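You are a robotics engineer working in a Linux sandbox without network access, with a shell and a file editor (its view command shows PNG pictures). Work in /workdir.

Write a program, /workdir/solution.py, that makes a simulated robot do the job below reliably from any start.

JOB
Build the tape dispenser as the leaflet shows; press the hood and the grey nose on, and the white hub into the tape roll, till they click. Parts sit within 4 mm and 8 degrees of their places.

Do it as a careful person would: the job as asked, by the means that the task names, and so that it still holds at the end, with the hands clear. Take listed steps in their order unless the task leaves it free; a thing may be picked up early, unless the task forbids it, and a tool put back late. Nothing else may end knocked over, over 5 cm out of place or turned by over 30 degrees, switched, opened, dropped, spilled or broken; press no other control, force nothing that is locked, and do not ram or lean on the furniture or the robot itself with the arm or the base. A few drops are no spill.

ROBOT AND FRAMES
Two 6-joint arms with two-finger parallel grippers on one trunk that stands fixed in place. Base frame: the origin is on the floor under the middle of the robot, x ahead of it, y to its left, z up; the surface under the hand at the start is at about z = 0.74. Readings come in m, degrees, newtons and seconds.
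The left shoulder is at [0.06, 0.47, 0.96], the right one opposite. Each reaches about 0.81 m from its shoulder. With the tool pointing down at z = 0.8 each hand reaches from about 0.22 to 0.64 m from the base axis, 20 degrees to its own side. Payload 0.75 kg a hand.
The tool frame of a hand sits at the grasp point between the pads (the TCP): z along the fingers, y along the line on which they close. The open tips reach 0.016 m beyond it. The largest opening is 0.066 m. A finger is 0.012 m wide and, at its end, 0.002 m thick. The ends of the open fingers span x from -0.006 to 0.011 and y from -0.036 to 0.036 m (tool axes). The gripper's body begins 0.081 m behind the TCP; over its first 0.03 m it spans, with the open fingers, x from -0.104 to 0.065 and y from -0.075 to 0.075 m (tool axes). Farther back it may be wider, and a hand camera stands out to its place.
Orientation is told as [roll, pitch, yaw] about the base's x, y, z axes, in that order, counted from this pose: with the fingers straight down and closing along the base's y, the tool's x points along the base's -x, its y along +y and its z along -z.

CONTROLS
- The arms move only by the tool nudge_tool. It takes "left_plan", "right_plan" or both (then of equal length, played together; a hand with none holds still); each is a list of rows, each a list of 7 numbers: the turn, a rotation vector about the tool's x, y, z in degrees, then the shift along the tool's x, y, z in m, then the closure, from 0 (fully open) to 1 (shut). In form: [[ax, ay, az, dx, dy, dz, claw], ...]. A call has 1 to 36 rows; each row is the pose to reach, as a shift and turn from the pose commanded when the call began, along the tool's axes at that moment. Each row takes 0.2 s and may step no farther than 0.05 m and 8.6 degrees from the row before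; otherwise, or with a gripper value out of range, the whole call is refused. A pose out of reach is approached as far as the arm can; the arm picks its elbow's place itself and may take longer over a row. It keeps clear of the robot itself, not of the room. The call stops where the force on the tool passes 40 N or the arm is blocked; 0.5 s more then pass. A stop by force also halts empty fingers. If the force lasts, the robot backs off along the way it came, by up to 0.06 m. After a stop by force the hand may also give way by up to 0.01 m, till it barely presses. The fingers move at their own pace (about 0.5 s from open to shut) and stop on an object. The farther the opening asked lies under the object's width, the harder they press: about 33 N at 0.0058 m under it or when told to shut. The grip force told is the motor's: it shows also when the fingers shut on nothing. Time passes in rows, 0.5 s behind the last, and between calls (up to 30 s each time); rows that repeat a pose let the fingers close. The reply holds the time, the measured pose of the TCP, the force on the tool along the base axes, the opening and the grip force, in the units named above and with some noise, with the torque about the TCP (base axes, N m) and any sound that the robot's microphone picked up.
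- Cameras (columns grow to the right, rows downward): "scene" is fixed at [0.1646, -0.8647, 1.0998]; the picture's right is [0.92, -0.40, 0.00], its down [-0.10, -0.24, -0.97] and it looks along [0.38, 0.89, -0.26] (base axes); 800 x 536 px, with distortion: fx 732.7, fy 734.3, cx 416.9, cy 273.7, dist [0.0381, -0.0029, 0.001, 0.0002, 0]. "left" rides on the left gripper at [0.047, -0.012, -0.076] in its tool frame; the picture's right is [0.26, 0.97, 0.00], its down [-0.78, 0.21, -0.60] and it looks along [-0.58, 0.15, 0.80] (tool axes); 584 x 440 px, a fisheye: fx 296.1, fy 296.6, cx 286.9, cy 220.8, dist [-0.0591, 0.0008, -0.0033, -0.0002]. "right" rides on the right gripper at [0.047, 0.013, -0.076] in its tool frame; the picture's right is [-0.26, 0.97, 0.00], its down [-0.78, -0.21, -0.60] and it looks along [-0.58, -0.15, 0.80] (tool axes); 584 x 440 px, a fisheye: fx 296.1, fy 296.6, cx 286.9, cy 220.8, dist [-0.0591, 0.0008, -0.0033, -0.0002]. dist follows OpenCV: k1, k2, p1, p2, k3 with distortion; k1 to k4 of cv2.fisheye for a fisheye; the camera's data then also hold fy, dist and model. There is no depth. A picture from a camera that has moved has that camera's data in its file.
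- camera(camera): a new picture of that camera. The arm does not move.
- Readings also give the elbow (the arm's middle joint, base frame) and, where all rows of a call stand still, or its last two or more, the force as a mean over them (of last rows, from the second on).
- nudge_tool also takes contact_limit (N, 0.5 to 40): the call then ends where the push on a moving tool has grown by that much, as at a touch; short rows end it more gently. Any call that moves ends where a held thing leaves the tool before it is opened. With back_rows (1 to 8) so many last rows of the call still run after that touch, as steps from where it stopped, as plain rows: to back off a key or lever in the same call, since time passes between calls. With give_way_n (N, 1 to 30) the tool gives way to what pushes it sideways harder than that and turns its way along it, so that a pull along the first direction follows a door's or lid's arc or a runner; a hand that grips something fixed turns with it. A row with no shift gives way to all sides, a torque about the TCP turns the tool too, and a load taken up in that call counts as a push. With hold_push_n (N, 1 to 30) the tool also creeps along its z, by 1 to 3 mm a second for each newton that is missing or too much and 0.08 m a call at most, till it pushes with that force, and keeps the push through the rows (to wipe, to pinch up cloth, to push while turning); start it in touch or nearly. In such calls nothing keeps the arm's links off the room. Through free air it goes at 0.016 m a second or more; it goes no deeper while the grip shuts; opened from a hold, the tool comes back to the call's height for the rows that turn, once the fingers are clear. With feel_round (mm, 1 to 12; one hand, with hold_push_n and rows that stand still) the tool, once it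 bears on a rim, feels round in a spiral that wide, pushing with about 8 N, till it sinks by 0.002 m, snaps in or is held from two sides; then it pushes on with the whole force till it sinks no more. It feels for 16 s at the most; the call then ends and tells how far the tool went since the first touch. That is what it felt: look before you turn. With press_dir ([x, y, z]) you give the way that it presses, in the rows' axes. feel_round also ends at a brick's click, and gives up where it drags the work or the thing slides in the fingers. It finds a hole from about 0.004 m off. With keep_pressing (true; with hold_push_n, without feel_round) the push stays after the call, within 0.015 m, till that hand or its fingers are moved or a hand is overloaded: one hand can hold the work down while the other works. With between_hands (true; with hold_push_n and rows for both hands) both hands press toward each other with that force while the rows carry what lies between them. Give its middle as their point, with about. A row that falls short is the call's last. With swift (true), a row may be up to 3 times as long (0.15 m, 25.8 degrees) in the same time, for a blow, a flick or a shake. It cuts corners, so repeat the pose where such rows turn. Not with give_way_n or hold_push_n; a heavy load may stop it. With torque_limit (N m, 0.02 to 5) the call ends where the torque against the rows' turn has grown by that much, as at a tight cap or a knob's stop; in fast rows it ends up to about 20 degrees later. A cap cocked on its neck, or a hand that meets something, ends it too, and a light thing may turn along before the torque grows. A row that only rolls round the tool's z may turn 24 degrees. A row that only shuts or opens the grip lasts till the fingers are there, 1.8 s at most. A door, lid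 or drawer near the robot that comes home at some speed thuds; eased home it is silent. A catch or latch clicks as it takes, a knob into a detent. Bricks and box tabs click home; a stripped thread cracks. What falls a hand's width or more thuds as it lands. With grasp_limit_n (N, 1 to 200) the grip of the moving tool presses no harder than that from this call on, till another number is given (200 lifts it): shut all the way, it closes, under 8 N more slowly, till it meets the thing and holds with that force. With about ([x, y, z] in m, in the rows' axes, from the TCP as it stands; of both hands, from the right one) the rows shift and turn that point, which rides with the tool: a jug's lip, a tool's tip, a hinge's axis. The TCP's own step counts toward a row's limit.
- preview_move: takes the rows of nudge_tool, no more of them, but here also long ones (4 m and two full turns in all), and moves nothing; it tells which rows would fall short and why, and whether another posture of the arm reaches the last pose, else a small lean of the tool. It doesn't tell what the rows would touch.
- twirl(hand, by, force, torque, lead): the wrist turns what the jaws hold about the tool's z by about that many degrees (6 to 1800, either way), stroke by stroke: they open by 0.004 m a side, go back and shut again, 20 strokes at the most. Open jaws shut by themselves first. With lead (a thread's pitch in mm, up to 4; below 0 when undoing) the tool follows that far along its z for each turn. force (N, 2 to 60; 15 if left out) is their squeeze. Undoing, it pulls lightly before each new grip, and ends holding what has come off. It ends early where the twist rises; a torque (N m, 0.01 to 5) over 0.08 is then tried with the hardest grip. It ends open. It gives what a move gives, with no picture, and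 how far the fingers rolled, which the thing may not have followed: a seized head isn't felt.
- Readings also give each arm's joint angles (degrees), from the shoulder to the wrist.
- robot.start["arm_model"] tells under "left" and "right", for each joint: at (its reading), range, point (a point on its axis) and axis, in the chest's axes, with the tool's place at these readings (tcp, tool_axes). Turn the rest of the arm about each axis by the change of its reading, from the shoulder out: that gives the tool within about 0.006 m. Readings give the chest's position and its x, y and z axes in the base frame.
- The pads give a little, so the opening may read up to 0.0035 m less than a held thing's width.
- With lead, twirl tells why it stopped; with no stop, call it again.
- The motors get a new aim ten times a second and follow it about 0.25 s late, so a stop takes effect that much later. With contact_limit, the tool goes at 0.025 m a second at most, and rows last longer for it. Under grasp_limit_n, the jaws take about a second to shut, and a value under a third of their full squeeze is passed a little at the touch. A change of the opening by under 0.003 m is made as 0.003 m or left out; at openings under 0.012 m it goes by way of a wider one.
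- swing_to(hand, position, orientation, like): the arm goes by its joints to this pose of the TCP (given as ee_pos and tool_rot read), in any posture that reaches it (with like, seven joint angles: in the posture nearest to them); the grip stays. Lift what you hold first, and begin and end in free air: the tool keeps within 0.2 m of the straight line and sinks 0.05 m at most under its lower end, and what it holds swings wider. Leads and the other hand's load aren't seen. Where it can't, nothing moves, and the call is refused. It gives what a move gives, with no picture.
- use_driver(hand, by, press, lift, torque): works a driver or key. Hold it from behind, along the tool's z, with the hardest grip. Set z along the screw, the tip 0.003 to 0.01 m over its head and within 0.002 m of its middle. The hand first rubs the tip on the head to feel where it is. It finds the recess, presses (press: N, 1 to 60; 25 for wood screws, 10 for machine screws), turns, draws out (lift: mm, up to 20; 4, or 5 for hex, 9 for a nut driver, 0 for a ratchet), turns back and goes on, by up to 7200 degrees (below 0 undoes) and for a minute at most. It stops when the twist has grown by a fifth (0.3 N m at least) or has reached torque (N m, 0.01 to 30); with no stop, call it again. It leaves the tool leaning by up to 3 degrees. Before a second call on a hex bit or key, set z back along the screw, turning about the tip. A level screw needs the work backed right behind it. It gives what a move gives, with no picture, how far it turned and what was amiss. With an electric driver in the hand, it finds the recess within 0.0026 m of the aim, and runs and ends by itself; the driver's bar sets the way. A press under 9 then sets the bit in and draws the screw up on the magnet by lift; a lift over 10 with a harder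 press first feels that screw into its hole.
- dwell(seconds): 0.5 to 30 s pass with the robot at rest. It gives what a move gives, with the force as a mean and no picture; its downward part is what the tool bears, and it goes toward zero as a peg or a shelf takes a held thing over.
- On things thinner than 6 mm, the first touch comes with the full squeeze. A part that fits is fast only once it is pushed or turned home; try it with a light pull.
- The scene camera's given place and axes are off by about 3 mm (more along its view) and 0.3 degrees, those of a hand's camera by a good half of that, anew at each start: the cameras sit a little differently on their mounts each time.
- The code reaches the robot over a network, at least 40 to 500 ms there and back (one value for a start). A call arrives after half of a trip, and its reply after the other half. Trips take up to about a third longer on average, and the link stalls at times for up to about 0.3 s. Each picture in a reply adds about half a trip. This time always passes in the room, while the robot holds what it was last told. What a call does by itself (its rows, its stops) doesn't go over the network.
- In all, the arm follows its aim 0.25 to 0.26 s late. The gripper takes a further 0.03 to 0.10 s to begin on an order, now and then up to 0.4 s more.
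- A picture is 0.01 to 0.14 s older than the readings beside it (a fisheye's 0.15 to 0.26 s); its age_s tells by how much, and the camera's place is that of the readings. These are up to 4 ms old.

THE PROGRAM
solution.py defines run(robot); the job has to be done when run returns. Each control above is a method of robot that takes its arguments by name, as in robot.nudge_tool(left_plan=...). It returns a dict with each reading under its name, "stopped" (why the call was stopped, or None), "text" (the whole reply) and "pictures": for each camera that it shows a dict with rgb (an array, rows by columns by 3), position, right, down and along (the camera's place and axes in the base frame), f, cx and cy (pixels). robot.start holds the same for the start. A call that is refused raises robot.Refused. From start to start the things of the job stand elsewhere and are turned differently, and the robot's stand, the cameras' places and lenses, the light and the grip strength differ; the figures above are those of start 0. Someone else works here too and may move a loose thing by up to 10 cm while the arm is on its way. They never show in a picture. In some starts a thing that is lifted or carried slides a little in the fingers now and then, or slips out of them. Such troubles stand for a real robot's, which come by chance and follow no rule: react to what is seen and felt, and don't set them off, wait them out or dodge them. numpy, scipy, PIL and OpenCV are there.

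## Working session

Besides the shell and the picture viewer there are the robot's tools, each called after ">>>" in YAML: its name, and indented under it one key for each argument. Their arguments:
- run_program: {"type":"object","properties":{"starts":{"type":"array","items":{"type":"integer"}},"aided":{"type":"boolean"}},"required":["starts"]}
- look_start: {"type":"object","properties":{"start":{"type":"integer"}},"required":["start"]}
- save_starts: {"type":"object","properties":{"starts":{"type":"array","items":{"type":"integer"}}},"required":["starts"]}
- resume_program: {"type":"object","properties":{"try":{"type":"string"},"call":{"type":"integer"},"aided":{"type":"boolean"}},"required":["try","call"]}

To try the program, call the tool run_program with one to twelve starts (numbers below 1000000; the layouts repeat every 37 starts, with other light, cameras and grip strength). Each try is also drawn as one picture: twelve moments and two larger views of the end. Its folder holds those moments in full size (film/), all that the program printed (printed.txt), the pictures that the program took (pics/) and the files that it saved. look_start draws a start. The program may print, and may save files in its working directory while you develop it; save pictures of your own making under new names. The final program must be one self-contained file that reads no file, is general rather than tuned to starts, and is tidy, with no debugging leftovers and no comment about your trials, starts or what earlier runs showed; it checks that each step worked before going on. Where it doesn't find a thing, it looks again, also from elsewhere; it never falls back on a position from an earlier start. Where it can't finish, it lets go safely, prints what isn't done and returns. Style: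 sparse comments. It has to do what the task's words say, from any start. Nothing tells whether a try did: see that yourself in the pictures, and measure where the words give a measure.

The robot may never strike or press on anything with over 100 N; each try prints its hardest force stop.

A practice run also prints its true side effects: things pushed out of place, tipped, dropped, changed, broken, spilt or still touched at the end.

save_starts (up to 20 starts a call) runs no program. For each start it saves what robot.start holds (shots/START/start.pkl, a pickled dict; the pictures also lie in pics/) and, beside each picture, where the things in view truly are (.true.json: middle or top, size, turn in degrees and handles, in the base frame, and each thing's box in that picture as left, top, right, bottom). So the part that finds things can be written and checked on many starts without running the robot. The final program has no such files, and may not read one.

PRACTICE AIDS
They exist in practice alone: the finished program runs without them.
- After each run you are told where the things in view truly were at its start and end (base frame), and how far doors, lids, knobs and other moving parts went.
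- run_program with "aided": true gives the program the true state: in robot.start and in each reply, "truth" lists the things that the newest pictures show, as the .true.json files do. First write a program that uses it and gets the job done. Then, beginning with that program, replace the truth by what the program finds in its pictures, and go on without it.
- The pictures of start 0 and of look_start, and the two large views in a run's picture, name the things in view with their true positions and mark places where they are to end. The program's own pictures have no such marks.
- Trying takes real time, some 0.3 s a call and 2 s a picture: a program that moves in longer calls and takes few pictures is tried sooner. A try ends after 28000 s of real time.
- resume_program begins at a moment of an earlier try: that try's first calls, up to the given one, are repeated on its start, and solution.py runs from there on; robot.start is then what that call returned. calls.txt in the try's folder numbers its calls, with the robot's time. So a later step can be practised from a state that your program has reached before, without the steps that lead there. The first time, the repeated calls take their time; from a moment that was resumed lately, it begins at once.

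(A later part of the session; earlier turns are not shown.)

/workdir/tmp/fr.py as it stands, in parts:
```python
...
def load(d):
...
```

```bash
cd /workdir; cat src/h_plan.py; cat tmp/dev.py tmp/grabn.py
```

```text
# ---------------------------------------------------------------- planning

SAFE = 0.02
HARDEST = 16
PARKED = {"left": pose((0.27, 0.47, 1.02), DOWN), "right": pose((0.27, -0.47, 1.02), DOWN)}


def arm_room(arm, q, things, cloud):
    """The room around the forearm and the points that ride with the tool."""
    tool = arm.tool_at(q)
    places = apply(arm.to_work, arm.chain.links(q)[1])
    bones = np.vstack([np.linspace(places[2], places[3], 9), np.linspace(places[3], tool[:3, 3], 7)[:2]])
    return min(nearest(apply(tool, cloud), things, SAFE), nearest(bones, things, SAFE + 0.04) - 0.04)


class Planner:
    def __init__(self, bench):
        self.bench, self.rng = bench, np.random.default_rng(0)

    def obstacles(self, arm, *without):
        return self.bench.things(*without) + self.bench.clutter(arm)

    def cloud(self, arm):
        load = [apply(arm.held.grip, arm.held.shape.edges[::6, :3])] if arm.held else []
        return np.vstack([BODY_POINTS, finger_points(arm.gap)[::3], *load])

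    def path(self, arm, goal):
        """Joint angles to pass on the way to others: straight if that is clear, else over the top."""
        things, cloud, start = self.obstacles(arm), self.cloud(arm), arm.q
        ends = [(arm.tool_at(q)[:3, 3], arm_room(arm, q, things, cloud)) for q in (start, goal)]
        tried = []
        for lift, fold in ((0, 0), (2, 0), (4, 0), (6.5, 0), (9, 0), (12, 0), (16, 0), (14, 0.6), (24, 0.3), (30, 0.7), (45, 0.7)):
            raised = np.array([0, -lift * (1 + fold), lift * fold * 1.2, 0, 0, 0]) * DEG
            points = [start + raised, goal + raised, goal] if lift else [goal]
            worst = 0.0
            for a, b in zip([start, *points], points):
                for q in np.linspace(a, b, 2 + int(np.abs((b - a) * [1, 1, 0.8, 0.4, 0.4, 0.25]).sum() / (2.5 * DEG)))[1:]:
                    here = arm.tool_at(q)[:3, 3]
                    need = min(SAFE, *(room - MM + 0.25 * np.linalg.norm(here - end) for end, room in ends))
                    worst = min(worst, arm_room(arm, q, things, cloud) - need + 1e-6)
                    if worst < -0.015:
                        break
            if worst == 0:
                return points
            tried.append((worst, -lift, points))
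        worst, _, points = max(tried, key=lambda t: t[:2])
        if worst < -0.012:
            raise Trouble(f"there is no clear way for the {arm.side} arm")
        return points

    def travel(self, arm, T, speed=0.18, gap=None):
        goal = arm.solve(T)
        if not arm.chain.slack(goal) > DEG:
            raise Trouble(f"the {arm.side} arm can't reach that far")
        arm.anchor()
        for q in self.path(arm, goal):
            arm.follow([q], speed, gap=gap)

    def park(self, arm):
        place = arm.to_work @ PARKED[arm.side]
        if np.linalg.norm(arm.tool[:3, 3] - place[:3, 3]) > 0.06:
            self.travel(arm, place, 0.22)

    def make_room(self, arm):
        for other in self.bench.arms:
            if other is not arm:
                self.park(other)

    def is_clear(self, arm):
        return arm_room(arm, arm.q, self.obstacles(arm), self.cloud(arm)) > 0.6 * SAFE

    def opening(self, part, grasp, tool, margins):
        """How far the fingers can be open at a part: by one of so many mm more than its width."""
        def merit(margin):
            return nearest(apply(tool, finger_points(grasp.opening(margin))), self.bench.things(part), 3 * MM) + 0.3 * margin * MM

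        return grasp.opening(max(margins, key=merit))

    def route(self, part, goals):
        """Legs of: arm, grasp, how the part is left, and where."""
        for ease, askew in ((1, False),) if part.grip is not None else ((0, False), (1, False), (0, True), (1, True)):
            route = Route(self.bench, part, goals, ease, askew)
            if route.legs:
                trace(part.name, 'route %.1f' % route.cost, ease, [(a.side, round(g.width * 1e3), g.turn is not None, h, round(np.degrees(np.arccos(-(T @ g.tool)[2, 2])))) for a, g, h, T in route.legs])  # DEV
                return route.legs
        raise NoRoute(f"the {part.name} is out of reach")

    def aside(self, arm):
        """A free place on the board at which the arm can put its part down as it is."""
        part = arm.held
        spots, rooms = self.bench.free_spots(part)
        spots, turned = spots[rooms > min(0.012, rooms.max() - MM)], (arm.tool @ part.grip)[:3, :3]
        places = np.array([part.kind.lying(R @ turned, *spot[:2], 0) for spot in spots for R in spins(Z, 30)])
        costs = arm.strain(places @ inv(part.grip), 1)
        if not np.isfinite(costs.min()):
            raise Trouble(f"there is no place for the {part.name}")
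        return places[costs.argmin()]

    def poke(self, part):
        """An arm and a pose of its tool, with the shut fingers on the middle of the part's top."""
        top = apply(part.pose, Z * (1 - cast(Z, -Z[None], [(part.shape, HERE)])[0][0]))
        leans = [(0, UPRIGHT)] + [(a, rot(R @ X * a * DEG)) for a in (10, 20, 30, 40, 50) for R in spins(Z, 30)]
        tilts, turns = (np.array(v) for v in zip(*((a, lean @ R @ DOWN) for a, lean in leans for R in spins(Z, 30))))
        tips = np.array([(-0.8, 0, 16.2), (4.2, 0, 16.3), (9.2, 0, 16.2)]) * MM
        tools = np.array([pose(top - R @ tips[(tips @ R[2]).argmin()], R) for R in turns])
        costs = np.array([arm.strain(tools) + (tilts / 25) ** 2 for arm in self.bench.arms])
        for a, k in zip(*np.unravel_index(np.argsort(costs, axis=None)[:150], costs.shape)):
            arm, tool, things = self.bench.arms[a], shifted(tools[k], Z * 4 * MM), self.bench.things() + self.bench.furniture
            if costs[a, k] < HARDEST and nearest(apply(tool, finger_points(0)), things, SAFE) > 3 * MM:
                if arm_room(arm, arm.solve(tool), things, BODY_POINTS) > 0.7 * SAFE:
                    return arm, tools[k]
        raise Trouble(f"no hand can press on the {part.name}")

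    def first_clear(self, arm, tools, costs):
        things, cloud = self.obstacles(arm), self.cloud(arm)
        for k in np.argsort(costs)[:60]:
            if np.isfinite(costs[k]) and arm_room(arm, arm.solve(tools[k]), things, cloud) > 0.9 * SAFE:
                return k
        return None

    def viewpoint(self, arm, target, distance, direction):
        """A clear pose of the tool from which its camera sees the target about along a direction, or None."""
        leans = [(0, 0)] + [(a, b) for a in (12, 24, 36, 48) for b in range(0, 360, 45)]
        direction, first = unit(direction), unit(np.cross(direction, Y + 0.01 * X))
        sights = [rot(rot(direction * bearing * DEG) @ first * lean * DEG) @ direction for lean, bearing in leans]
        tools = np.vstack([camera_poses(target - along * distance, along) for along in sights]) @ inv(arm.mount)
        costs = np.repeat([(lean / 25) ** 2 for lean, _ in leans], len(tools) // len(leans)) + arm.strain(tools)
        k = self.first_clear(arm, tools, costs + 0.3 * np.nan_to_num(np.abs(arm.solve(tools) - arm.q).sum(1)))
        return None if k is None else tools[k]

    def lookout(self, arm, places, wanted):
        """The clear pose of the tool that shows most of the wanted places on the table, and how much."""
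        lens, offset = arm.lens, self.rng.uniform(-35, 35, 3) * (1, 1, 0)
        eyes = (np.array([(x, y, 250) for x in (-190, -120, -50, 20) for y in range(-360, 330, 70)]) + offset) * MM
        cameras = np.vstack([camera_poses(eye, unit(unit((eye - arm.shoulder) * (1, 1, 0)) * 0.3 - Z)) for eye in eyes])
        strain = arm.strain(cameras @ inv(arm.mount))
        cameras, strain = cameras[strain < 2], strain[strain < 2]
        lens.pose, lens.hiding = HERE, fingers(FULL_GAP, inv(arm.mount))
        grid = np.mgrid[:lens.size[1]:4, :lens.size[0]:4][::-1].transpose(1, 2, 0).astype(float)
        free = np.zeros(grid.shape[:2], np.float32)
        free[lens.covers(grid)] = lens.meets(grid[lens.covers(grid)], [])[2] == ANY
        seen_from = (places - cameras[:, None, :3, 3]) @ cameras[:, :3, :3]
        uv = lens.project(seen_from)
        shown = lens.sample(uv / 4, cv2.erode(free, np.ones((7, 7)))) * lens.covers(uv, 20) * lens.sharpness(np.linalg.norm(seen_from, axis=2))
        gains = shown @ wanted
        k = self.first_clear(arm, cameras @ inv(arm.mount), -gains / (1 + 0.1 * strain))
        return (None, 0.0) if k is None else (cameras[k] @ inv(arm.mount), gains[k])


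def camera_poses(eye, along):
    """Poses of a hand's camera, all round its line of sight, which passes a little above the finger tips."""
    right = unit(np.cross(along, Y + 0.01 * X))
    camera = pose(eye, np.array([right, np.cross(along, right), along]).T)
    return np.array([camera @ pose(R=R @ rot(X * -8 * DEG)) for R in spins(Z, 20)])


def way_out(tool):
    """The direction in which open fingers come to a part and leave it: between back and up."""
    up = Z - tool[:3, 1] * tool[2, 1]
    return unit(up - tool[:3, 2])


class Route:
    """The cheapest chain of holds that brings a part to one of its goals: at once, by setting it down, or by a hand-over.
    With an ease of 1 it makes do with less room."""

    def __init__(self, bench, part, goals, ease=0, askew=False):
        self.bench, self.part, self.ease, arms = bench, part, ease, bench.arms
        self.checked, self.things = {}, bench.things(part) + bench.furniture
        self.cost, self.legs = np.inf, []
        holder = next((arm for arm in arms if arm.held is part), None)
        self.set_grasps(part.kind.grasps + ([part.grasp.moved_to(inv(part.grip))] if holder else self.turned_grasps() if askew else []))
        own = np.array([grasp.cost for _, grasp in self.holds])
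        special = np.tile(np.arange(len(self.grasps)) >= len(part.kind.grasps), len(arms))
        if holder:
            first = np.where(special & [arm is holder for arm, _ in self.holds], 0.0, np.inf)
        else:
            first = self.verified(np.array([part.pose]), 2.5 * MM)[0] + own
            first += [4 * sum(arm is a and np.abs(grasp.tool - g.tool).max() < 0.3 for a, g in part.failed) for arm, grasp in self.holds]
        if np.isfinite(first.min()):
            square = np.array([grasp.turn is None for _, grasp in self.holds])
            last = self.verified(np.array(goals), 0.8 * MM, square) + self.drawbacks(np.array(goals))
            if np.isfinite(last.min()):
                self.search(first, last, goals, np.where(special, np.inf, own))

    def set_grasps(self, grasps):
        self.grasps, self.tools = grasps, np.array([grasp.tool for grasp in grasps])
        self.holds = [(arm, grasp) for arm in self.bench.arms for grasp in grasps]

    def turned_grasps(self):
        """Grasps that meet a part askew, for one that can't be reached squarely."""
        place, shape = self.part.pose, self.part.shape
        self.set_grasps([g.askew(place[2, :3], a * DEG, shape) for g in self.part.kind.grasps for a in (-33, -24, -16, -8, 8, 16, 24, 33)
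                         if abs(place[2, :3] @ g.tool[:3, 1]) < 0.45 and place[2, :3] @ g.tool[:3, 2] < -0.3])
        able = (self.strains(np.array([place]))[0].reshape(len(self.bench.arms), -1) < HARDEST).any(0)
        return [g for g, ok in zip(self.grasps, able) if ok and shape.distance(apply(g.tool, finger_points(g.opening(8))), 2 * MM).min() > MM]

    def drawbacks(self, goals):
        """A camera that looks straight down tells best how the part stands over its seat, and a short way is the safest."""
        sight = (goals[:, None, 2, :3] * (self.tools[:, :3, :3] @ unit([-47, 0, 86]))).sum(-1)
        ways = [np.abs(arm.solve(goals[:, None] @ self.tools) - arm.solve(self.part.pose @ self.tools)).sum(-1) for arm in self.bench.arms]
        return np.hstack([1.5 * (1 + sight) + 0.15 * np.nan_to_num(way) for way in ways])

    def strains(self, places, rise=0.035):
        """The cost of each hold with the part at each place."""
        tools = places[:, None] @ self.tools
        raised = tools.copy()
        raised[..., 2, 3] += rise
        tips = tools[..., 2, 3] + tools[..., 2, :3] @ TIP - np.abs(tools[..., 2, 1]) * np.array([g.opening(8) for g in self.grasps]) / 2
        under = np.where(tips < np.array([apply(T, self.part.shape.points)[:, 2].min() for T in places])[:, None] - 8 * MM, np.inf, 0)
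        return np.hstack([np.maximum(arm.strain(tools, self.ease), arm.strain(raised, self.ease)) + (under if rise else 0) for arm in self.bench.arms])

    def tightness(self, place, h, least):
        """The cost of having little room for a hold; infinite with less than the least."""
        arm, grasp = self.holds[h]
        tool = place @ grasp.tool
        key = (arm.side, least, round(grasp.width, 4), (np.rint(tool[:3] * (300, 300, 300, 2000)) + 0.0).tobytes())
        if key not in self.checked:
            cloud = np.vstack([finger_points(grasp.opening(9 if least > MM else 3)), finger_points(grasp.width)[::2]])
            rooms, least, body = [np.inf, np.inf], least - self.ease * MM, (6 - 2.5 * self.ease) * MM
            for back in (0, 0.015, 0.04):
                T = shifted(tool, way_out(tool) * back)
                q = arm.solve(T)
                rooms[0] = min(rooms[0], nearest(apply(T, cloud), self.things, 8 * MM))
                rooms[1] = min(rooms[1], arm_room(arm, q, self.things, BODY_POINTS) if rooms[0] > least and np.isfinite(q[1]) else 0)
                if rooms[1] < body:
                    break
            self.checked[key] = np.inf if rooms[1] < body else 2 * (1 - (rooms[0] - least) / (8 * MM - least)) ** 3 + (2 - 2 * rooms[1] / SAFE) ** 2
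        return self.checked[key]

    def verified(self, places, least, allowed=True):
        costs = np.where(allowed, self.strains(places), np.inf)
        for s, h in np.argwhere(costs < HARDEST):
            costs[s, h] += self.tightness(places[s], h, least)
        return np.where(costs < HARDEST, costs, np.inf)

    def set_down_places(self):
        kind, chosen = self.part.kind, []
        spots, rooms = self.bench.free_spots(self.part)
        reaches = [np.linalg.norm(spots - arm.shoulder, axis=1) for arm in self.bench.arms]
        for reach in (*reaches, np.maximum(*reaches)):
            merit = np.where(rooms > 0.012, 5 * rooms - np.abs(reach - 0.5) - 0.2 * np.linalg.norm(spots - self.part.pose[:3, 3], axis=1), -np.inf)
            chosen += peaks(merit, spots, 0.07, 2)
        return [kind.lying(about_z(a * DEG) @ R @ same, *spots[k, :2], 0) for k in set(chosen) for R, period in kind.stands
                for same in kind.same for a in range(0, period, 15)]

    def hand_over_places(self):
        rng = np.random.default_rng(0)
        middles = apply(self.bench.arms[0].to_work, rng.uniform((0.33, -0.1, 0.87), (0.47, 0.1, 0.96), (700, 3)))
        return [pose(p, R) for p, R in zip(middles, Rotation.from_quat(rng.normal(size=(700, 4))).as_matrix())]

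    def hands_agree(self, h1, h2):
        g1, g2 = self.holds[h1][1], self.holds[h2][1]
        cloud = apply(inv(g1.tool) @ g2.tool, np.vstack([BODY_POINTS, finger_points(g2.opening())]))
        return nearest(cloud, fingers(g1.opening(8)), 0.01) > 0.008 and nearest(cloud, [(HAND, HERE)], 0.03) > 0.025

    def search(self, first, last, goals, own):
        closing = last.min(0)
        if (first + closing).min() < 5:
            h = (first + closing).argmin()
            self.cost, self.legs = (first + closing)[h], [(*self.holds[h], "seat", goals[last[:, h].argmin()])]
            return
        places = {"board": self.set_down_places(), "air": self.hand_over_places() if self.part.kind.radius > 0.04 else []}
        costs = {how: self.strains(np.array(P), 0.035 * (how == "board")) for how, P in places.items() if P}
        side = np.array([arm.side for arm, _ in self.holds])
        tips, along = (np.tile(v, (len(self.bench.arms), 1)) for v in (self.tools[:, :3, :3] @ TIP + self.tools[:, :3, 3], self.tools[:, :3, 2]))
        pair = None if "air" not in costs else np.where((side[:, None] != side) & (along @ along.T < 0.3) & (np.linalg.norm(tips[:, None] - tips, axis=2) > 0.025), 1 + along @ along.T, np.inf)
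        paid = set()
        for _ in range(300):
            levels, links = [first], []
            for _ in range(2):
                level, link = self.transfers(levels[-1], costs, pair, closing)
                levels, links = levels + [level + own], links + [link]
            n, h = np.unravel_index((levels + closing).argmin(), (3, len(first)))
            total, legs, sound = levels[n][h] + closing[h], [(*self.holds[h], "seat", goals[last[:, h].argmin()])], True
            if not np.isfinite(total):
                return
            for link in links[:n][::-1]:
                how, s, before = link[h]
                for k in (before, h):
                    if (how, s, k) not in paid:
                        paid.add((how, s, k))
                        extra = self.tightness(places[how][s], k, 2.5 * MM)
                        costs[how][s, k] += extra
                        sound &= extra < 1
                if how == "air" and not self.hands_agree(before, h):
                    pair[before, h], sound = np.inf, False
                h, legs = before, [(*self.holds[before], how, places[how][s])] + legs
            if sound:
                self.cost, self.legs = total, legs
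                return

    @staticmethod
    def transfers(level, costs, pair, closing):
        """The cost of getting to each hold by one more change of grip, and how."""
        best, link = np.full(len(level), np.inf), {}
        for how, C in costs.items():
            if how == "board":
                givers = (level + C).argmin(1)
                options = [(givers, (level + C).min(1)[:, None] + C + 3)]
            else:
                promising = {*np.argsort(level)[:6], *np.argsort(level + (pair + closing).min(1))[:8]}
                options = [(np.full(len(C), h), level[h] + C[:, h, None] + C + pair[h] + 4) for h in promising if np.isfinite(level[h])]
            for givers, table in options:
                stations, values = table.argmin(0), table.min(0)
                for h in np.flatnonzero(values < best):
                    best[h], link[h] = values[h], (how, stations[h], givers[stations[h]])
        return best, link


import sys,json,glob,pickle,os,types,time
os.environ["OMP_NUM_THREADS"]=os.environ["OPENBLAS_NUM_THREADS"]="1"
import numpy as np,cv2; cv2.setNumThreads(1)
sys.path.insert(0,'/workdir/tmp')
from mont import mont
for f in sorted(glob.glob('/workdir/src/*.py')):
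    exec(compile(open(f).read(),f,'exec'),globals())
MOVES=[]
def trace(*a): print(*a)
np.set_printoptions(precision=2,suppress=True,linewidth=170)
def loadpic(f):
    c=json.load(open(f[:-4]+'.json')); c['rgb']=cv2.imread(f)[...,::-1]; return c
def show(view,things,others=(),scale=2,step=3,crop=None,gamma=0.8,sup=True):
    im=(255*(view.rgb[...,::-1]/255.)**gamma).astype(np.uint8)
    im=cv2.resize(im,None,fx=scale,fy=scale,interpolation=cv2.INTER_CUBIC)
    c=Contour(view,things,others,step)
    if c.count:
        off,mer=c.find(3); s=(mer*np.exp(-0.5*off**2/(c.noise[:,None]**2+0.09))).max(1)
        for p,k in zip(c.uv,s):
            q=((p+0.5)*scale-0.5)*16
            cv2.circle(im,(int(q[0]),int(q[1])),14 if scale>1.5 else 8,(0,255,0) if k>0.3 else (0,0,255),-1,cv2.LINE_AA,4)
        if crop=='auto':
            lo=c.uv.min(0);hi=c.uv.max(0);m=(lo+hi)/2;h=max(hi-lo)/2+12; crop=(m[0]-h,m[1]-h,m[0]+h,m[1]+h)
    if crop is not None and not isinstance(crop,str):
        x0,y0,x1,y1=[max(0,int(v*scale)) for v in crop]; im=im[y0:y1,x0:x1]
    return np.ascontiguousarray(im)
def fmt(s): return np.r_[np.asarray(s)[:3]*1e3,np.degrees(np.asarray(s)[3:])]
def plot(series,w=420,h=260,title=''):
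    im=np.full((h,w,3),255,np.uint8)
    xs=np.concatenate([s[0] for s in series]); ys=np.concatenate([s[1] for s in series])
    x0,x1,y0,y1=xs.min(),xs.max(),ys.min(),ys.max()
    f=lambda x,y:(int(20+(x-x0)/(x1-x0+1e-9)*(w-30)),int(h-15-(y-y0)/(y1-y0+1e-9)*(h-40)))
    if y0<0<y1: cv2.line(im,f(x0,0),f(x1,0),(200,200,200))
    for s,col in zip(series,[(255,0,0),(0,0,255),(0,150,0),(200,0,200),(0,150,200),(0,0,0)]*3):
        P=[f(*p) for p in zip(s[0],s[1])]
        for p in P: cv2.circle(im,p,2,col,-1)
        if len(s)>2: cv2.polylines(im,[np.array(P)],False,col)
    cv2.putText(im,f'{title} x[{x0:.2f},{x1:.2f}] y[{y0:.2f},{y1:.2f}]',(3,14),0,0.45,(0,0,0)); return im
class EndOfLog(BaseException): pass
class Replay:
    class Refused(Exception): pass
    def __init__(self,run,stop=None):
        self.dir=glob.glob(f'/workdir/runs/{run}')[0]; D=self.D=pickle.load(open(self.dir+'/log.pkl','rb')); self.start=D['start']; self.log=D['log']; self.n=0; self.stop=stop
        self.files={c:sorted(glob.glob(f'{self.dir}/pics/*_{c}.png'),key=lambda f:int(f.split('/')[-1].split('_')[0])) for c in('scene','left','right')}; self.fill(self.start,0)
    def fill(self,r,n):
        for c,p in r.get('pictures',{}).items(): p['rgb']=cv2.imread(self.files[c].pop(0))[...,::-1]
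    def __getattr__(self,name):
        def call(**kw):
            if self.n>=len(self.log) or self.n==self.stop: raise EndOfLog
            nm,k,r=self.log[self.n]; self.n+=1
            if nm!=name: print('replay diverged at',self.n,nm,name); raise EndOfLog
            r=dict(r,pictures={c:dict(p) for c,p in r.get('pictures',{}).items()}); self.fill(r,self.n); return r
        return call
"""saves every nose identification and in-hand view of runs to nose/RUN.pkl"""
from dev import *
import dev,io,contextlib
class Hit(BaseException): pass
def modern(o,seen):
    if id(o) in seen: return
    seen.add(id(o))
    if isinstance(o,(list,tuple)): [modern(x,seen) for x in o]
    elif isinstance(o,dict): [modern(x,seen) for x in o.values()]
    elif type(o).__name__ in('Shape','Prism','Hull','View'): o.__class__=getattr(dev,type(o).__name__); modern(o.__dict__,seen)
def slim(v):
    w=copy.copy(v); w.rgb=v.rgb.astype(np.uint8); w.side=v.arm and v.arm.side; w.arm=None; w.fit=None; w.hiding=list(v.hiding); return w
os.makedirs('nose',exist_ok=True)
for run in sys.argv[2:]:
    R=Replay(run); G={'__name__':'x'}; exec(compile(open(R.dir+'/solution.py').read(),'sol','exec'),G); G['Recorder'].save=lambda s,**k:None
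    B=G['Bench']; old,oldg,oldr=B.identify,B.fit_grip,G['Planner'].route; out=dict(ident=[],grip=[]); V={}
    def state(b): return [(p.name,p.pose) for p in b.parts],b.furniture
    def identify(b,part,place,views,likely=()):
        f=old(b,part,place,views,likely)
        if part is b.nose: out['ident'].append(dict(n=R.n,place=place,views=[V.setdefault(id(v),(v,slim(v)))[1] for v in views],likely=list(likely),state=state(b),got=f and (f.pose,f.score,f.quality)))
        return f
    def fit_grip(b,arm,view,*a):
        before=arm.held.grip; r=oldg(b,arm,view,*a)
        if arm.held is b.nose: out['grip'].append(dict(n=R.n,view=slim(view),mount=arm.mount,before=before,after=arm.held.grip,state=state(b),gap=arm.gap))
        return r
    def route(s,part,goals):
        if part.name=='roller' : raise Hit
        return oldr(s,part,goals)
    B.identify,B.fit_grip,G['Planner'].route=identify,fit_grip,route
    try:
        with contextlib.redirect_stdout(io.StringIO()): G['run'](R)
    except (Hit,EndOfLog): pass
    modern(out,set()); pickle.dump(out,open(f'nose/{run}.pkl','wb')); print(run,len(out['ident']),len(out['grip']),R.n,flush=True)
```

```bash
cd /workdir; cat src/d_kin.py src/e_arm.py
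```

```text
# ---------------------------------------------------------------- the arms' geometry

DOWN = np.diag([-1.0, 1.0, -1.0])


def about_y(a):
    c, s = np.cos(a), np.sin(a)
    return np.array([[c, 0, s], [0, 1, 0], [-s, 0, c]])


def about_z(a):
    c, s = np.cos(a), np.sin(a)
    return np.array([[c, -s, 0], [s, c, 0], [0, 0, 1]])


def read_pose(reply, side):
    return pose(reply[side + "_ee_pos"], Rotation.from_euler("xyz", reply[side + "_tool_rot"], degrees=True).as_matrix() @ DOWN)


class Chain:
    """Waist, shoulder, elbow and a three-joint wrist, in the base frame."""

    def __init__(self, model, chest):
        joints = [0, 1, 3, 4, 5, 6]
        point = np.array(model["point"])[joints]
        self.signs = np.where(np.arange(6) % 3 == 0, np.sign(model["axis"][0][2]), 1.0)
        self.signs[5] = self.signs[0]
        self.low, self.high = np.sort(np.array(model["range"])[joints] * self.signs[:, None] * DEG, 1).T
        self.shoulder = point[1] + np.round(chest, 3)
        upper = point[2] - point[1]
        self.upper, self.fore, self.hand = (np.linalg.norm(v) for v in (upper, point[4] - point[2], model["tcp"] - point[4]))
        waist = model["at"][0] * self.signs[0] * DEG
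        self.crook = np.arctan2(upper @ about_z(waist)[:, 0], upper[2]) - model["at"][1] * DEG

    def links(self, q):
        """The tool's pose, and each joint's place and axis."""
        R0 = about_z(q[0])
        elbow = self.shoulder + R0 @ about_y(q[1] + self.crook)[:, 2] * self.upper
        R2 = R0 @ about_y(q[1] + q[2])
        wrist = elbow + R2[:, 2] * self.fore
        R4 = R2 @ about_z(q[3]) @ about_y(q[4])
        tool = pose(wrist + R4[:, 2] * self.hand, R4 @ about_z(q[5]))
        return (tool, np.array([self.shoulder, self.shoulder, elbow, wrist, wrist, wrist]),
                np.array([Z, R0[:, 1], R0[:, 1], R2[:, 2], R4[:, 1], R4[:, 2]]))

    def tool(self, q):
        return self.links(q)[0]

    def jacobian(self, q, point=None):
        tool, places, axes = self.links(q)
        return np.vstack([np.cross(axes, (tool[:3, 3] if point is None else point) - places).T, axes.T])

    def solve(self, T):
        """Joint angles for one pose or many, with the wrist bent forward; NaN out of reach."""
        x, y, z = np.moveaxis(T[..., :3, 3] - T[..., :3, 2] * self.hand - self.shoulder, -1, 0)
        bend = (x * x + y * y + z * z - self.upper ** 2 - self.fore ** 2) / (2 * self.upper * self.fore)
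        bend = np.arccos(np.where(np.abs(bend) < 1, bend, np.nan))
        lean = np.arctan2(np.hypot(x, y), z) - np.arctan2(self.fore * np.sin(bend), self.upper + self.fore * np.cos(bend))
        waist = np.arctan2(y, x)
        c, s, cw, sw = (f(a)[..., None] for a in (lean + bend, waist) for f in (np.cos, np.sin))
        outward, across = cw * T[..., 0, :3] + sw * T[..., 1, :3], cw * T[..., 1, :3] - sw * T[..., 0, :3]
        under, along = c * outward - s * T[..., 2, :3], s * outward + c * T[..., 2, :3]
        return np.stack([waist, lean - self.crook, bend + self.crook, np.arctan2(across[..., 2], under[..., 2]),
                         np.arccos(np.clip(along[..., 2], -1, 1)), np.arctan2(along[..., 1], -along[..., 0])], -1)

    def slack(self, q):
        """The least angle that is left to a joint's stop. The shoulder needs little, so its angle counts fourfold."""
        return (np.minimum(q - self.low, self.high - q) * (1, 4, 1, 1, 1, 1)).min(-1)


# ---------------------------------------------------------------- moving an arm

FULL_GAP = 0.066
SQUEEZE = 4.2 * MM
LONGEST_SPAN = 0.598
# How far each joint trails its aim (degrees) when it last went down or up in angle,
# by: 1, the elbow's reach, the wrist's reach, the lever of the tool about the joint. A load adds its sag per N m.
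LAG = np.array([[(-0.17, 0, 0, 0), (-1.25, -3.76, -0.79, -0.33), (-0.13, 3.85, -3.85, 1.08), (-0.2, 0, 0, -2.6), (-0.22, 0, 0, -1.1), (-0.28, 0, 0, 0)],
                [(0.17, 0, 0, 0), (0.19, -2.09, 1.45, -1.39), (0.69, 1.33, -1.33, -0.74), (0.2, 0, 0, -2.6), (0.36, 0, 0, -1.1), (0.28, 0, 0, 0)]]) * DEG
SAG = np.array([(0, -0.5, -0.1, -2, -1.7, 0), (0, -0.2, -0.1, -1.6, -1.2, 0)]) * DEG
STIFFNESS = np.array([45, 265, 227, 50, 37, 10])
FRICTION = np.array([(0.5, 5.6, 4.4, 0, 0.3, 0), (-0.5, -2.6, -3.2, 0, -0.3, 0)])
JOINTS = np.arange(6)
GOING_ALONG = np.array([0, 0.35, 0.55, 0, 0, 0]) * DEG
GENTLE_PACE = np.array([2.5, 0.7, 1.3, 6, 6, 6]) * DEG
WOBBLE = np.array([0.1, 0.12, 0.15, 0.25, 0.25, 0.3]) * DEG


class Trouble(Exception):
    """A step went wrong in a way that a new attempt may mend."""


class NoRoute(Trouble):
    """No hand can bring a part to its place."""


class Arm:
    """One arm. Its pictures teach it how far its joints truly stand from their readings."""

    def __init__(self, robot, side, origin):
        start = robot.start
        self.robot, self.side, self.to_work = robot, side, inv(origin)
        self.chain = Chain(start["arm_model"][side], start["chest position"])
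        self.q = self.chain.solve(read_pose(start, side))
        self.way, self.bias, self.claw, self.pace = np.ones(6, int), np.zeros((2, 6)), 0.0, 1.0
        # The error: lasting and passing offsets of the joints, and a shift of the whole arm.
        self.error = np.zeros(15)
        self.doubt = np.diag(np.r_[np.array([1, 1.2, 1.5, 3, 2.5, 3.5]) * DEG, WOBBLE, np.full(3, 6 * MM)] ** 2)
        self.take_readings(start)
        self.aim, self.adrift = self.q.copy(), False
        self.lens = View(start["pictures"][side])
        self.told_mount = self.mount = inv(read_pose(start, side)) @ self.lens.told
        self.held, self.balance, self.heard = None, WOOD_TINT, ""

    def take_readings(self, reply):
        q = self.chain.solve(read_pose(reply, self.side))
        rough = np.array(reply[self.side + "_joint angles"])[[0, 1, 3, 4, 5, 6]] * self.chain.signs * DEG
        q = q if np.abs(q - rough).max() < 2 * DEG else rough
        keep = np.exp(-np.abs(q - self.q).sum() / (80 * DEG) - 0.01)
        fade = np.r_[np.ones(6), np.full(6, keep), np.ones(3)]
        self.error *= fade
        self.doubt = self.doubt * np.outer(fade, fade) + np.diag(np.r_[np.zeros(6), (1 - keep ** 2) * WOBBLE ** 2, np.full(3, 0.15 * MM) ** 2])
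        self.q, self.gap, self.squeeze = q, reply[self.side + "_finger_gap"], reply[self.side + "_finger_force"]
        self.force = self.to_work[:3, :3] @ reply.get(self.side + "_mean force", reply[self.side + "_contact_force"])

    def tool_at(self, q):
        """Where the tool truly is, in the work frame, at these readings."""
        return self.to_work @ shifted(self.chain.tool(q + self.error[:6] + self.error[6:12]), self.error[12:])

    @property
    def tool(self):
        return self.tool_at(self.q)

    @property
    def shoulder(self):
        return apply(self.to_work, self.chain.shoulder)

    @property
    def clicked(self):
        return "snap" in self.heard or "click" in self.heard

    @property
    def has_lost(self):
        return self.gap < self.held.grasp.least - SQUEEZE or self.squeeze < 5

    def solve(self, T):
        return self.chain.solve(pose(-self.error[12:]) @ inv(self.to_work) @ T) - self.error[:6] - self.error[6:12]

    def strain(self, T, ease=0):
        """How awkward one pose of the tool or each of many is; infinite where it can't be had."""
        q = self.solve(T)
        span = (self.chain.upper + self.chain.fore) * np.cos((q[..., 2] - self.chain.crook) / 2)
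        slack, tilt = self.chain.slack(q), np.arccos(np.clip(-T[..., 2, 2], -1, 1))
        excess = np.stack([(span - 0.53) / 0.04, (0.33 - span) / 0.05, (40 * DEG - q[..., 4]) / (15 * DEG),
                           (20 * DEG - slack) / (10 * DEG), (np.abs(q[..., 3]) - 80 * DEG) / (30 * DEG), tilt / (70 * DEG)])
        lowest = (T[..., 2, :3] @ HAND_CORNERS.T).min(-1) + T[..., 2, 3]
        able = (span < LONGEST_SPAN + 3 * MM * ease) & (span > 0.24) & (lowest > TABLE_LEVEL + 4 * MM)
        able &= (q[..., 4] > (17 - 4 * ease) * DEG) & (slack > (6 - 3 * ease) * DEG)
        return np.where(able, (np.maximum(excess, 0) ** 2).sum(0), np.inf)

    def sensitivity(self):
        J = self.chain.jacobian(self.q + self.error[:6])
        return np.kron(np.eye(2), self.to_work[:3, :3]) @ np.c_[J, J, np.eye(6, 3)]

    def tool_doubt(self):
        H = self.sensitivity()
        return H @ self.doubt @ H.T

    def learn(self, tool, cov):
        """Takes in a measured pose of the tool."""
        before, doubt = self.error, self.doubt
        for _ in range(3):
            H = self.sensitivity()
            gain = doubt @ H.T @ np.linalg.inv(H @ doubt @ H.T + cov)
            self.error = before + gain @ (difference(tool, self.tool, self.tool[:3, 3]) + H @ (self.error - before))
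        self.doubt = doubt - gain @ H @ doubt

    def lag(self, q, way):
        tool, places, axes = self.chain.links(q)
        elbow, wrist = np.hypot(*(places[2:4] - places[0]).T[:2])
        levers = (np.cross(tool[:3, 3] - places, -Z) * axes).sum(1)
        model, sag = LAG[way, JOINTS], SAG[way, JOINTS] * (self.held.kind.load if self.held else 0)
        elbow *= np.sign((places[2] - places[0]) @ about_z(q[0])[:, 0])
        return model[:, :3] @ [1, elbow, wrist] + (model[:, 3] + sag) * levers + self.bias[way, JOINTS]

    def mid_lag(self):
        """The lag at which friction holds the joints without strain."""
        return (self.lag(self.q, self.way) + self.lag(self.q, 1 - self.way)) / 2

    def send(self, aims, gap=None, **options):
        """Plays joint aims as rows. Tells whether all of them ran."""
        self.claw = self.claw if gap is None else float(np.clip(1 - gap / FULL_GAP, 0, 1))
        rows, last = [], self.aim
        for aim in aims:
            step = difference(self.chain.tool(aim), self.chain.tool(last), self.chain.tool(last)[:3, 3])
            parts = int(max(np.linalg.norm(step[:3]) / 0.047, np.linalg.norm(step[3:]) / (8.2 * DEG))) + 1
            rows += [last + (aim - last) * (k + 1) / parts for k in range(parts)]
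            last = aim
        while rows:
            back = inv(self.chain.tool(self.aim))
            steps = list(itertools.takewhile(lambda T: np.trace(T[:3, :3]) > -0.7, (back @ self.chain.tool(aim) for aim in rows[:36])))
            plan = [[*(rotvec(T) / DEG).tolist(), *T[:3, 3].tolist(), self.claw] for T in steps]
            reply = self.robot.nudge_tool(**{self.side + "_plan": plan}, **options)
            self.aim, rows = rows[len(plan) - 1], rows[len(plan):]
            self.take_readings(reply)
            self.heard += str(reply.get("heard", ""))
            if reply["stopped"] or any("out of reach" in key for key in reply):
                self.aim, self.adrift = self.q.copy(), True
                return False
        return True

    def lowering_joint(self, a, b):
        """Of shoulder and elbow the one that lowers the hand, if they pull so against each other that their friction would read as a blow."""
        way, still = (b > a).astype(int), np.abs(b - a)[1:3] < 0.1 * DEG
        way[1:3] = np.where(still, 1 - way[2:0:-1], way[1:3])
        lifted = self.held.kind.load if self.held and way[2] else 0
        seeming = np.linalg.norm(np.linalg.lstsq(self.chain.jacobian(b)[:3].T, FRICTION[way, JOINTS], rcond=None)[0]) * (1 + 0.15 * lifted)
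        return None if seeming < 29 or way[1] == way[2] or still.all() else 1 if way[1] else 2

    def in_turns(self, points):
        """Where need be, shoulder and elbow take turns: first the one that lifts, then the other. The idle one goes a little along."""
        for lowering, group in itertools.groupby(zip([self.q, *points], points), lambda step: self.lowering_joint(*step)):
            starts, ends = zip(*group)
            if not lowering:
                yield from ends
                continue
            a, b = starts[0], ends[-1]
            brisk = np.linalg.norm(self.chain.jacobian(b)[:3] @ (b - a)) > 0.007 * len(ends)
            stairs = np.linspace(a, b, 2 + int(abs(b[2] - a[2]) / ((8 if brisk else 2) * DEG)))
            for c, d in zip(stairs, stairs[1:]):
                top, end = self.chain.tool(np.where(JOINTS == lowering, c, d) - GOING_ALONG), self.chain.tool(d)
                top = self.chain.solve(pose(top[:3, 3] + (end - top)[:3, 2] * self.chain.hand, end[:3, :3]))
                for start, stop in ((c - GOING_ALONG / 2, top), (top + GOING_ALONG / 2, d)):
                    ramp = np.linspace(0, np.pi, 3 + int((np.abs(stop - start) / GENTLE_PACE).max() / self.pace))
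                    yield from start + (stop - start) * (1 - np.cos(ramp))[:, None] / 2

    def aims_along(self, points):
        """Aims that take the joints through the points in spite of their friction, and each joint's last run."""
        aims, aim, anchor, run = [], self.aim, self.q.copy(), np.zeros(6)
        for q in self.in_turns(points):
            onward = (q > anchor) == self.way
            moving = (np.abs(q - anchor) > 0.06 * DEG) | (onward & (run > 0))
            run = np.where(moving, run * onward + np.abs(q - anchor), run)
            self.way = np.where(moving, q > anchor, self.way).astype(int)
            aim, anchor = np.where(moving, q + self.lag(q, self.way), aim), np.where(moving, q, anchor)
            aims.append(aim)
        return aims, run

    def rows_through(self, points, speed):
        """Points a row apart along a line of joint angles, slowing down at its end."""
        points = np.array(points)
        poses = [self.chain.tool(q) for q in points]
        steps = np.array([difference(b, a, a[:3, 3]) for a, b in zip(poses, poses[1:])])
        turned = np.maximum(np.linalg.norm(steps[:, 3:], axis=1), np.abs(np.diff(points, axis=0)).max(1))
        along = np.r_[0, np.cumsum(np.maximum(np.linalg.norm(steps[:, :3], axis=1), 0.27 * turned) + 1e-9)]
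        pace = np.ones(max(1, int(np.ceil(along[-1] / (0.2 * speed)))) + 2 * (speed > 0.05))
        if speed > 0.05:
            pace[0], pace[-2:] = 0.6, (0.6, 0.25)
        marks = np.cumsum(pace) / pace.sum() * along[-1]
        return list(np.array([np.interp(marks, along, points[:, j]) for j in JOINTS]).T)

    def play(self, rows, free=True, gap=None):
        """Moves through joint angles a row apart. In free air it learns from what it falls short."""
        aims, run = self.aims_along(rows)
        if not self.send(aims, gap):
            self.pace = max(0.35, 0.6 * self.pace)
            raise Trouble(f"the {self.side} arm was stopped on its way")
        self.pace = min(1.0, 1.1 * self.pace)
        self.last_miss = difference(self.tool, self.tool_at(rows[-1]), self.tool[:3, 3])  # DEV
        MOVES.append(dict(side=self.side, goal=rows[-1], q=self.q, aim=self.aim, way=self.way, run=run, free=free, adrift=self.adrift, held=self.held and self.held.name, speed=0.025 if len(rows) > 1 and np.abs(rows[-1] - rows[-2]).max() > 0.8 * np.abs(rows[-2] - rows[-3 % len(rows)]).max() else 0.1, bias=self.bias.copy()))  # DEV
        if free:
            miss = np.clip(rows[-1] - self.q, -1.5 * DEG, 1.5 * DEG) * (run > 0.25 * DEG)
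            self.bias[self.way, JOINTS] += 0.55 * miss
            self.bias[1 - self.way, JOINTS] += 0.15 * miss

    def follow(self, points, speed=0.18, free=True, gap=None):
        self.play(self.rows_through([self.q, *points], speed * self.pace), free, gap)

    def line(self, start, end):
        """Joint angles along a straight line of the tool."""
        step = difference(end, start, start[:3, 3])
        count = int(max(np.linalg.norm(step[:3]) / 0.012, np.linalg.norm(step[3:]) / (5 * DEG))) + 1
        points = self.solve(np.array([blend(start, end, k / count) for k in range(count + 1)]))
        if not (self.chain.slack(points).min() > DEG and np.abs(np.diff(points, axis=0)).max() < 40 * DEG):
            raise Trouble(f"the {self.side} arm can't reach that far")
        return list(points[1:])

    def glide(self, T, speed=0.04, free=True):
        self.follow(self.line(self.tool, T), speed, free)

    def approach(self, T, out, distance=0.016):
        """Comes slowly to a pose, each joint from its own side, so that friction acts alike every time."""
        goal, near, far = (self.solve(shifted(T, out * d)) for d in (0, 0.4 * distance, distance))
        if not self.chain.slack(np.array([goal, far])).min() > DEG:
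            raise Trouble(f"the {self.side} arm can't reach that far")
        side = np.where(far - goal > 1.2 * WOBBLE, 1, -1)
        far, near = (goal + side * np.maximum(np.abs(q - goal), least * WOBBLE) for q, least in ((far, 3.5), (near, 0.8)))
        self.play(self.rows_through([self.q, far], 0.04) + [far] + self.rows_through([far, near, goal], 0.025))

    def press(self, limit):
        """Presses straight down, harder and harder, till something clicks. Each joint takes its share, so that nothing is pushed aside."""
        rest, force = np.where(JOINTS == 2, self.q + self.mid_lag(), self.aim), 0.0
        bend = self.chain.jacobian(self.q)[2] / -STIFFNESS
        while not self.clicked and self.force[2] < limit and force < 2.5 * limit:
            force += 3.5
            ran = self.send([rest + bend * force] * 2)
            trace('  press', force, self.force, (self.tool[:3, 3] * 1e3), self.heard)  # DEV
            if not ran:
                return
        self.send([(self.aim + rest) / 2, rest])

    def feel_round(self, force, width):
        down = -self.tool[2, :3]
        if self.send([self.aim] * 3, hold_push_n=force, press_dir=down.tolist(), feel_round=width):
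            self.aim, self.adrift = self.q + self.lag(self.q, self.way), True

    def swing(self, q):
        """Goes through free air by the robot's own joint move, which also makes the aim known again."""
        T = self.chain.tool(q)
        angles = Rotation.from_matrix(T[:3, :3] @ DOWN).as_euler("xyz", degrees=True)
        like = np.insert(q * self.chain.signs / DEG, 2, 0)
        reply = self.robot.swing_to(hand=self.side, position=T[:3, 3].tolist(), orientation=angles.tolist(), like=like.tolist())
        self.way, self.q = np.where(np.abs(q - self.aim) > DEG, q > self.q, self.way).astype(int), q
        self.take_readings(reply)
        self.aim, self.adrift = q, bool(reply["stopped"])

    def anchor(self):
        """Makes the aim known again after a stop."""
        if self.adrift:
            with contextlib.suppress(self.robot.Refused):
                self.swing(self.q + self.mid_lag())

    def set_gap(self, gap, **options):
        self.send([self.aim] * 3, gap, **options)

    def picture(self):
        view = View(self.robot.camera(camera=self.side)["pictures"][self.side])
        return self.place_view(view)

    def place_view(self, view):
        """Gives a picture of the hand's camera its place in the work frame."""
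        q = self.chain.solve(view.told @ inv(self.told_mount))
        self.q = q if np.abs(q - self.q).max() < 5 * DEG else self.q
        view.pose, view.balance, view.arm = self.tool @ self.mount, self.balance, self
        view.hiding = fingers(self.gap, inv(self.mount))
        if self.held:
            view.hiding.append((self.held.shape, inv(self.mount) @ self.held.grip))
        return view
```

```bash
cd /workdir/tmp; cat lib0.py mont.py; python -c "
import json,glob
d=json.load(open(glob.glob('/workdir/shots/5/pics/*scene.true.json')[0])) if glob.glob('/workdir/shots/5/pics/*scene.true.json') else None
print(glob.glob('/workdir/shots/5/**',recursive=True))
print([t for t in (d if isinstance(d,list) else d.get('things',d)) if 'nose' in str(t) or 'base' in str(t.get('name'))])
"; ls /workdir/runs; ls /workdir/runs/018_start116 | head; cat build.sh ../build.sh 2>/dev/null
```

```text
import json,pickle,numpy as np
def things(i):
    T={}
    for c in ['scene','left','right']:
        for t in json.load(open(f'/workdir/shots/{i}/pics/000_{c}.true.json'))['things']:
            T[(t['name'],tuple(t['centre']))]=t
    return [T[k] for k in sorted(T)]
import sys,cv2,numpy as np
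def mont(files,out,cols=3,scale=1.0):
    ims=[]
    for f in files:
        im=cv2.imread(f) if isinstance(f,str) else f.copy()
        if scale!=1: im=cv2.resize(im,None,fx=scale,fy=scale,interpolation=cv2.INTER_CUBIC if scale>1 else cv2.INTER_AREA)
        if isinstance(f,str): cv2.putText(im,f.split('/')[-1][:-4],(3,14),0,0.5,(0,255,255),1)
        ims.append(im)
    h=max(i.shape[0] for i in ims); w=max(i.shape[1] for i in ims)
    rows=(len(ims)+cols-1)//cols
    M=np.zeros((rows*h,cols*w,3),np.uint8)
    for k,im in enumerate(ims): M[k//cols*h:k//cols*h+im.shape[0],k%cols*w:k%cols*w+im.shape[1]]=im
    cv2.imwrite(out,M)
if __name__=='__main__': mont(sys.argv[4:],sys.argv[1],int(sys.argv[2]),float(sys.argv[3]))
['/workdir/shots/5/', '/workdir/shots/5/start.pkl', '/workdir/shots/5/pics', '/workdir/shots/5/pics/000_scene.png', '/workdir/shots/5/pics/000_left.json', '/workdir/shots/5/pics/000_left.png', '/workdir/shots/5/pics/000_scene.json', '/workdir/shots/5/pics/000_scene.true.json', '/workdir/shots/5/pics/000_right.true.json', '/workdir/shots/5/pics/000_right.png', '/workdir/shots/5/pics/000_left.true.json', '/workdir/shots/5/pics/000_right.json']
[{'name': 'grey tape nose', 'centre': [0.308, -0.253, 0.753], 'size': [0.017, 0.025, 0.025], 'yaw': -179.0, 'tilt': 115, 'foot_top_z': [0.74, 0.766], 'box': [388, 463, 426, 504]}, {'name': 'dispenser base', 'centre': [0.5, -0.02, 0.76], 'size': [0.192, 0.066, 0.022], 'yaw': -90.0, 'tilt': 0, 'foot_top_z': [0.749, 0.771], 'box': [429, 310, 545, 388]}]
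003_start7
004_start4
005_start17
005_start23
005_start4
005_start9
006_start17
006_start4
007_start4
008_start4
009_start4
010_start4
011_start1
011_start19
012_start4
013_start10
013_start30
013_start4
014_start0
014_start10
014_start16
014_start23
015_start0
015_start1
015_start13
015_start16
015_start23
015_start26
015_start28
015_start6
016_start1
017_start16
018_start113
018_start114
018_start116
018_start118
018_start119
018_start120
018_start122
018_start129
018_start131
018_start135
018_start140
018_start147
calls.txt
film
film.png
log.pkl
pics
printed.txt
solution.py
trace.txt
#!/bin/bash
# build.sh [extra dev files appended]; without extras the lines marked "# DEV" are stripped
cd /workdir
if [ $# -eq 0 ]; then cat src/*.py | grep -v '# DEV$' > solution.py; else cat src/*.py "$@" > solution.py; fi
python3 -m py_compile solution.py && wc -l solution.py
```

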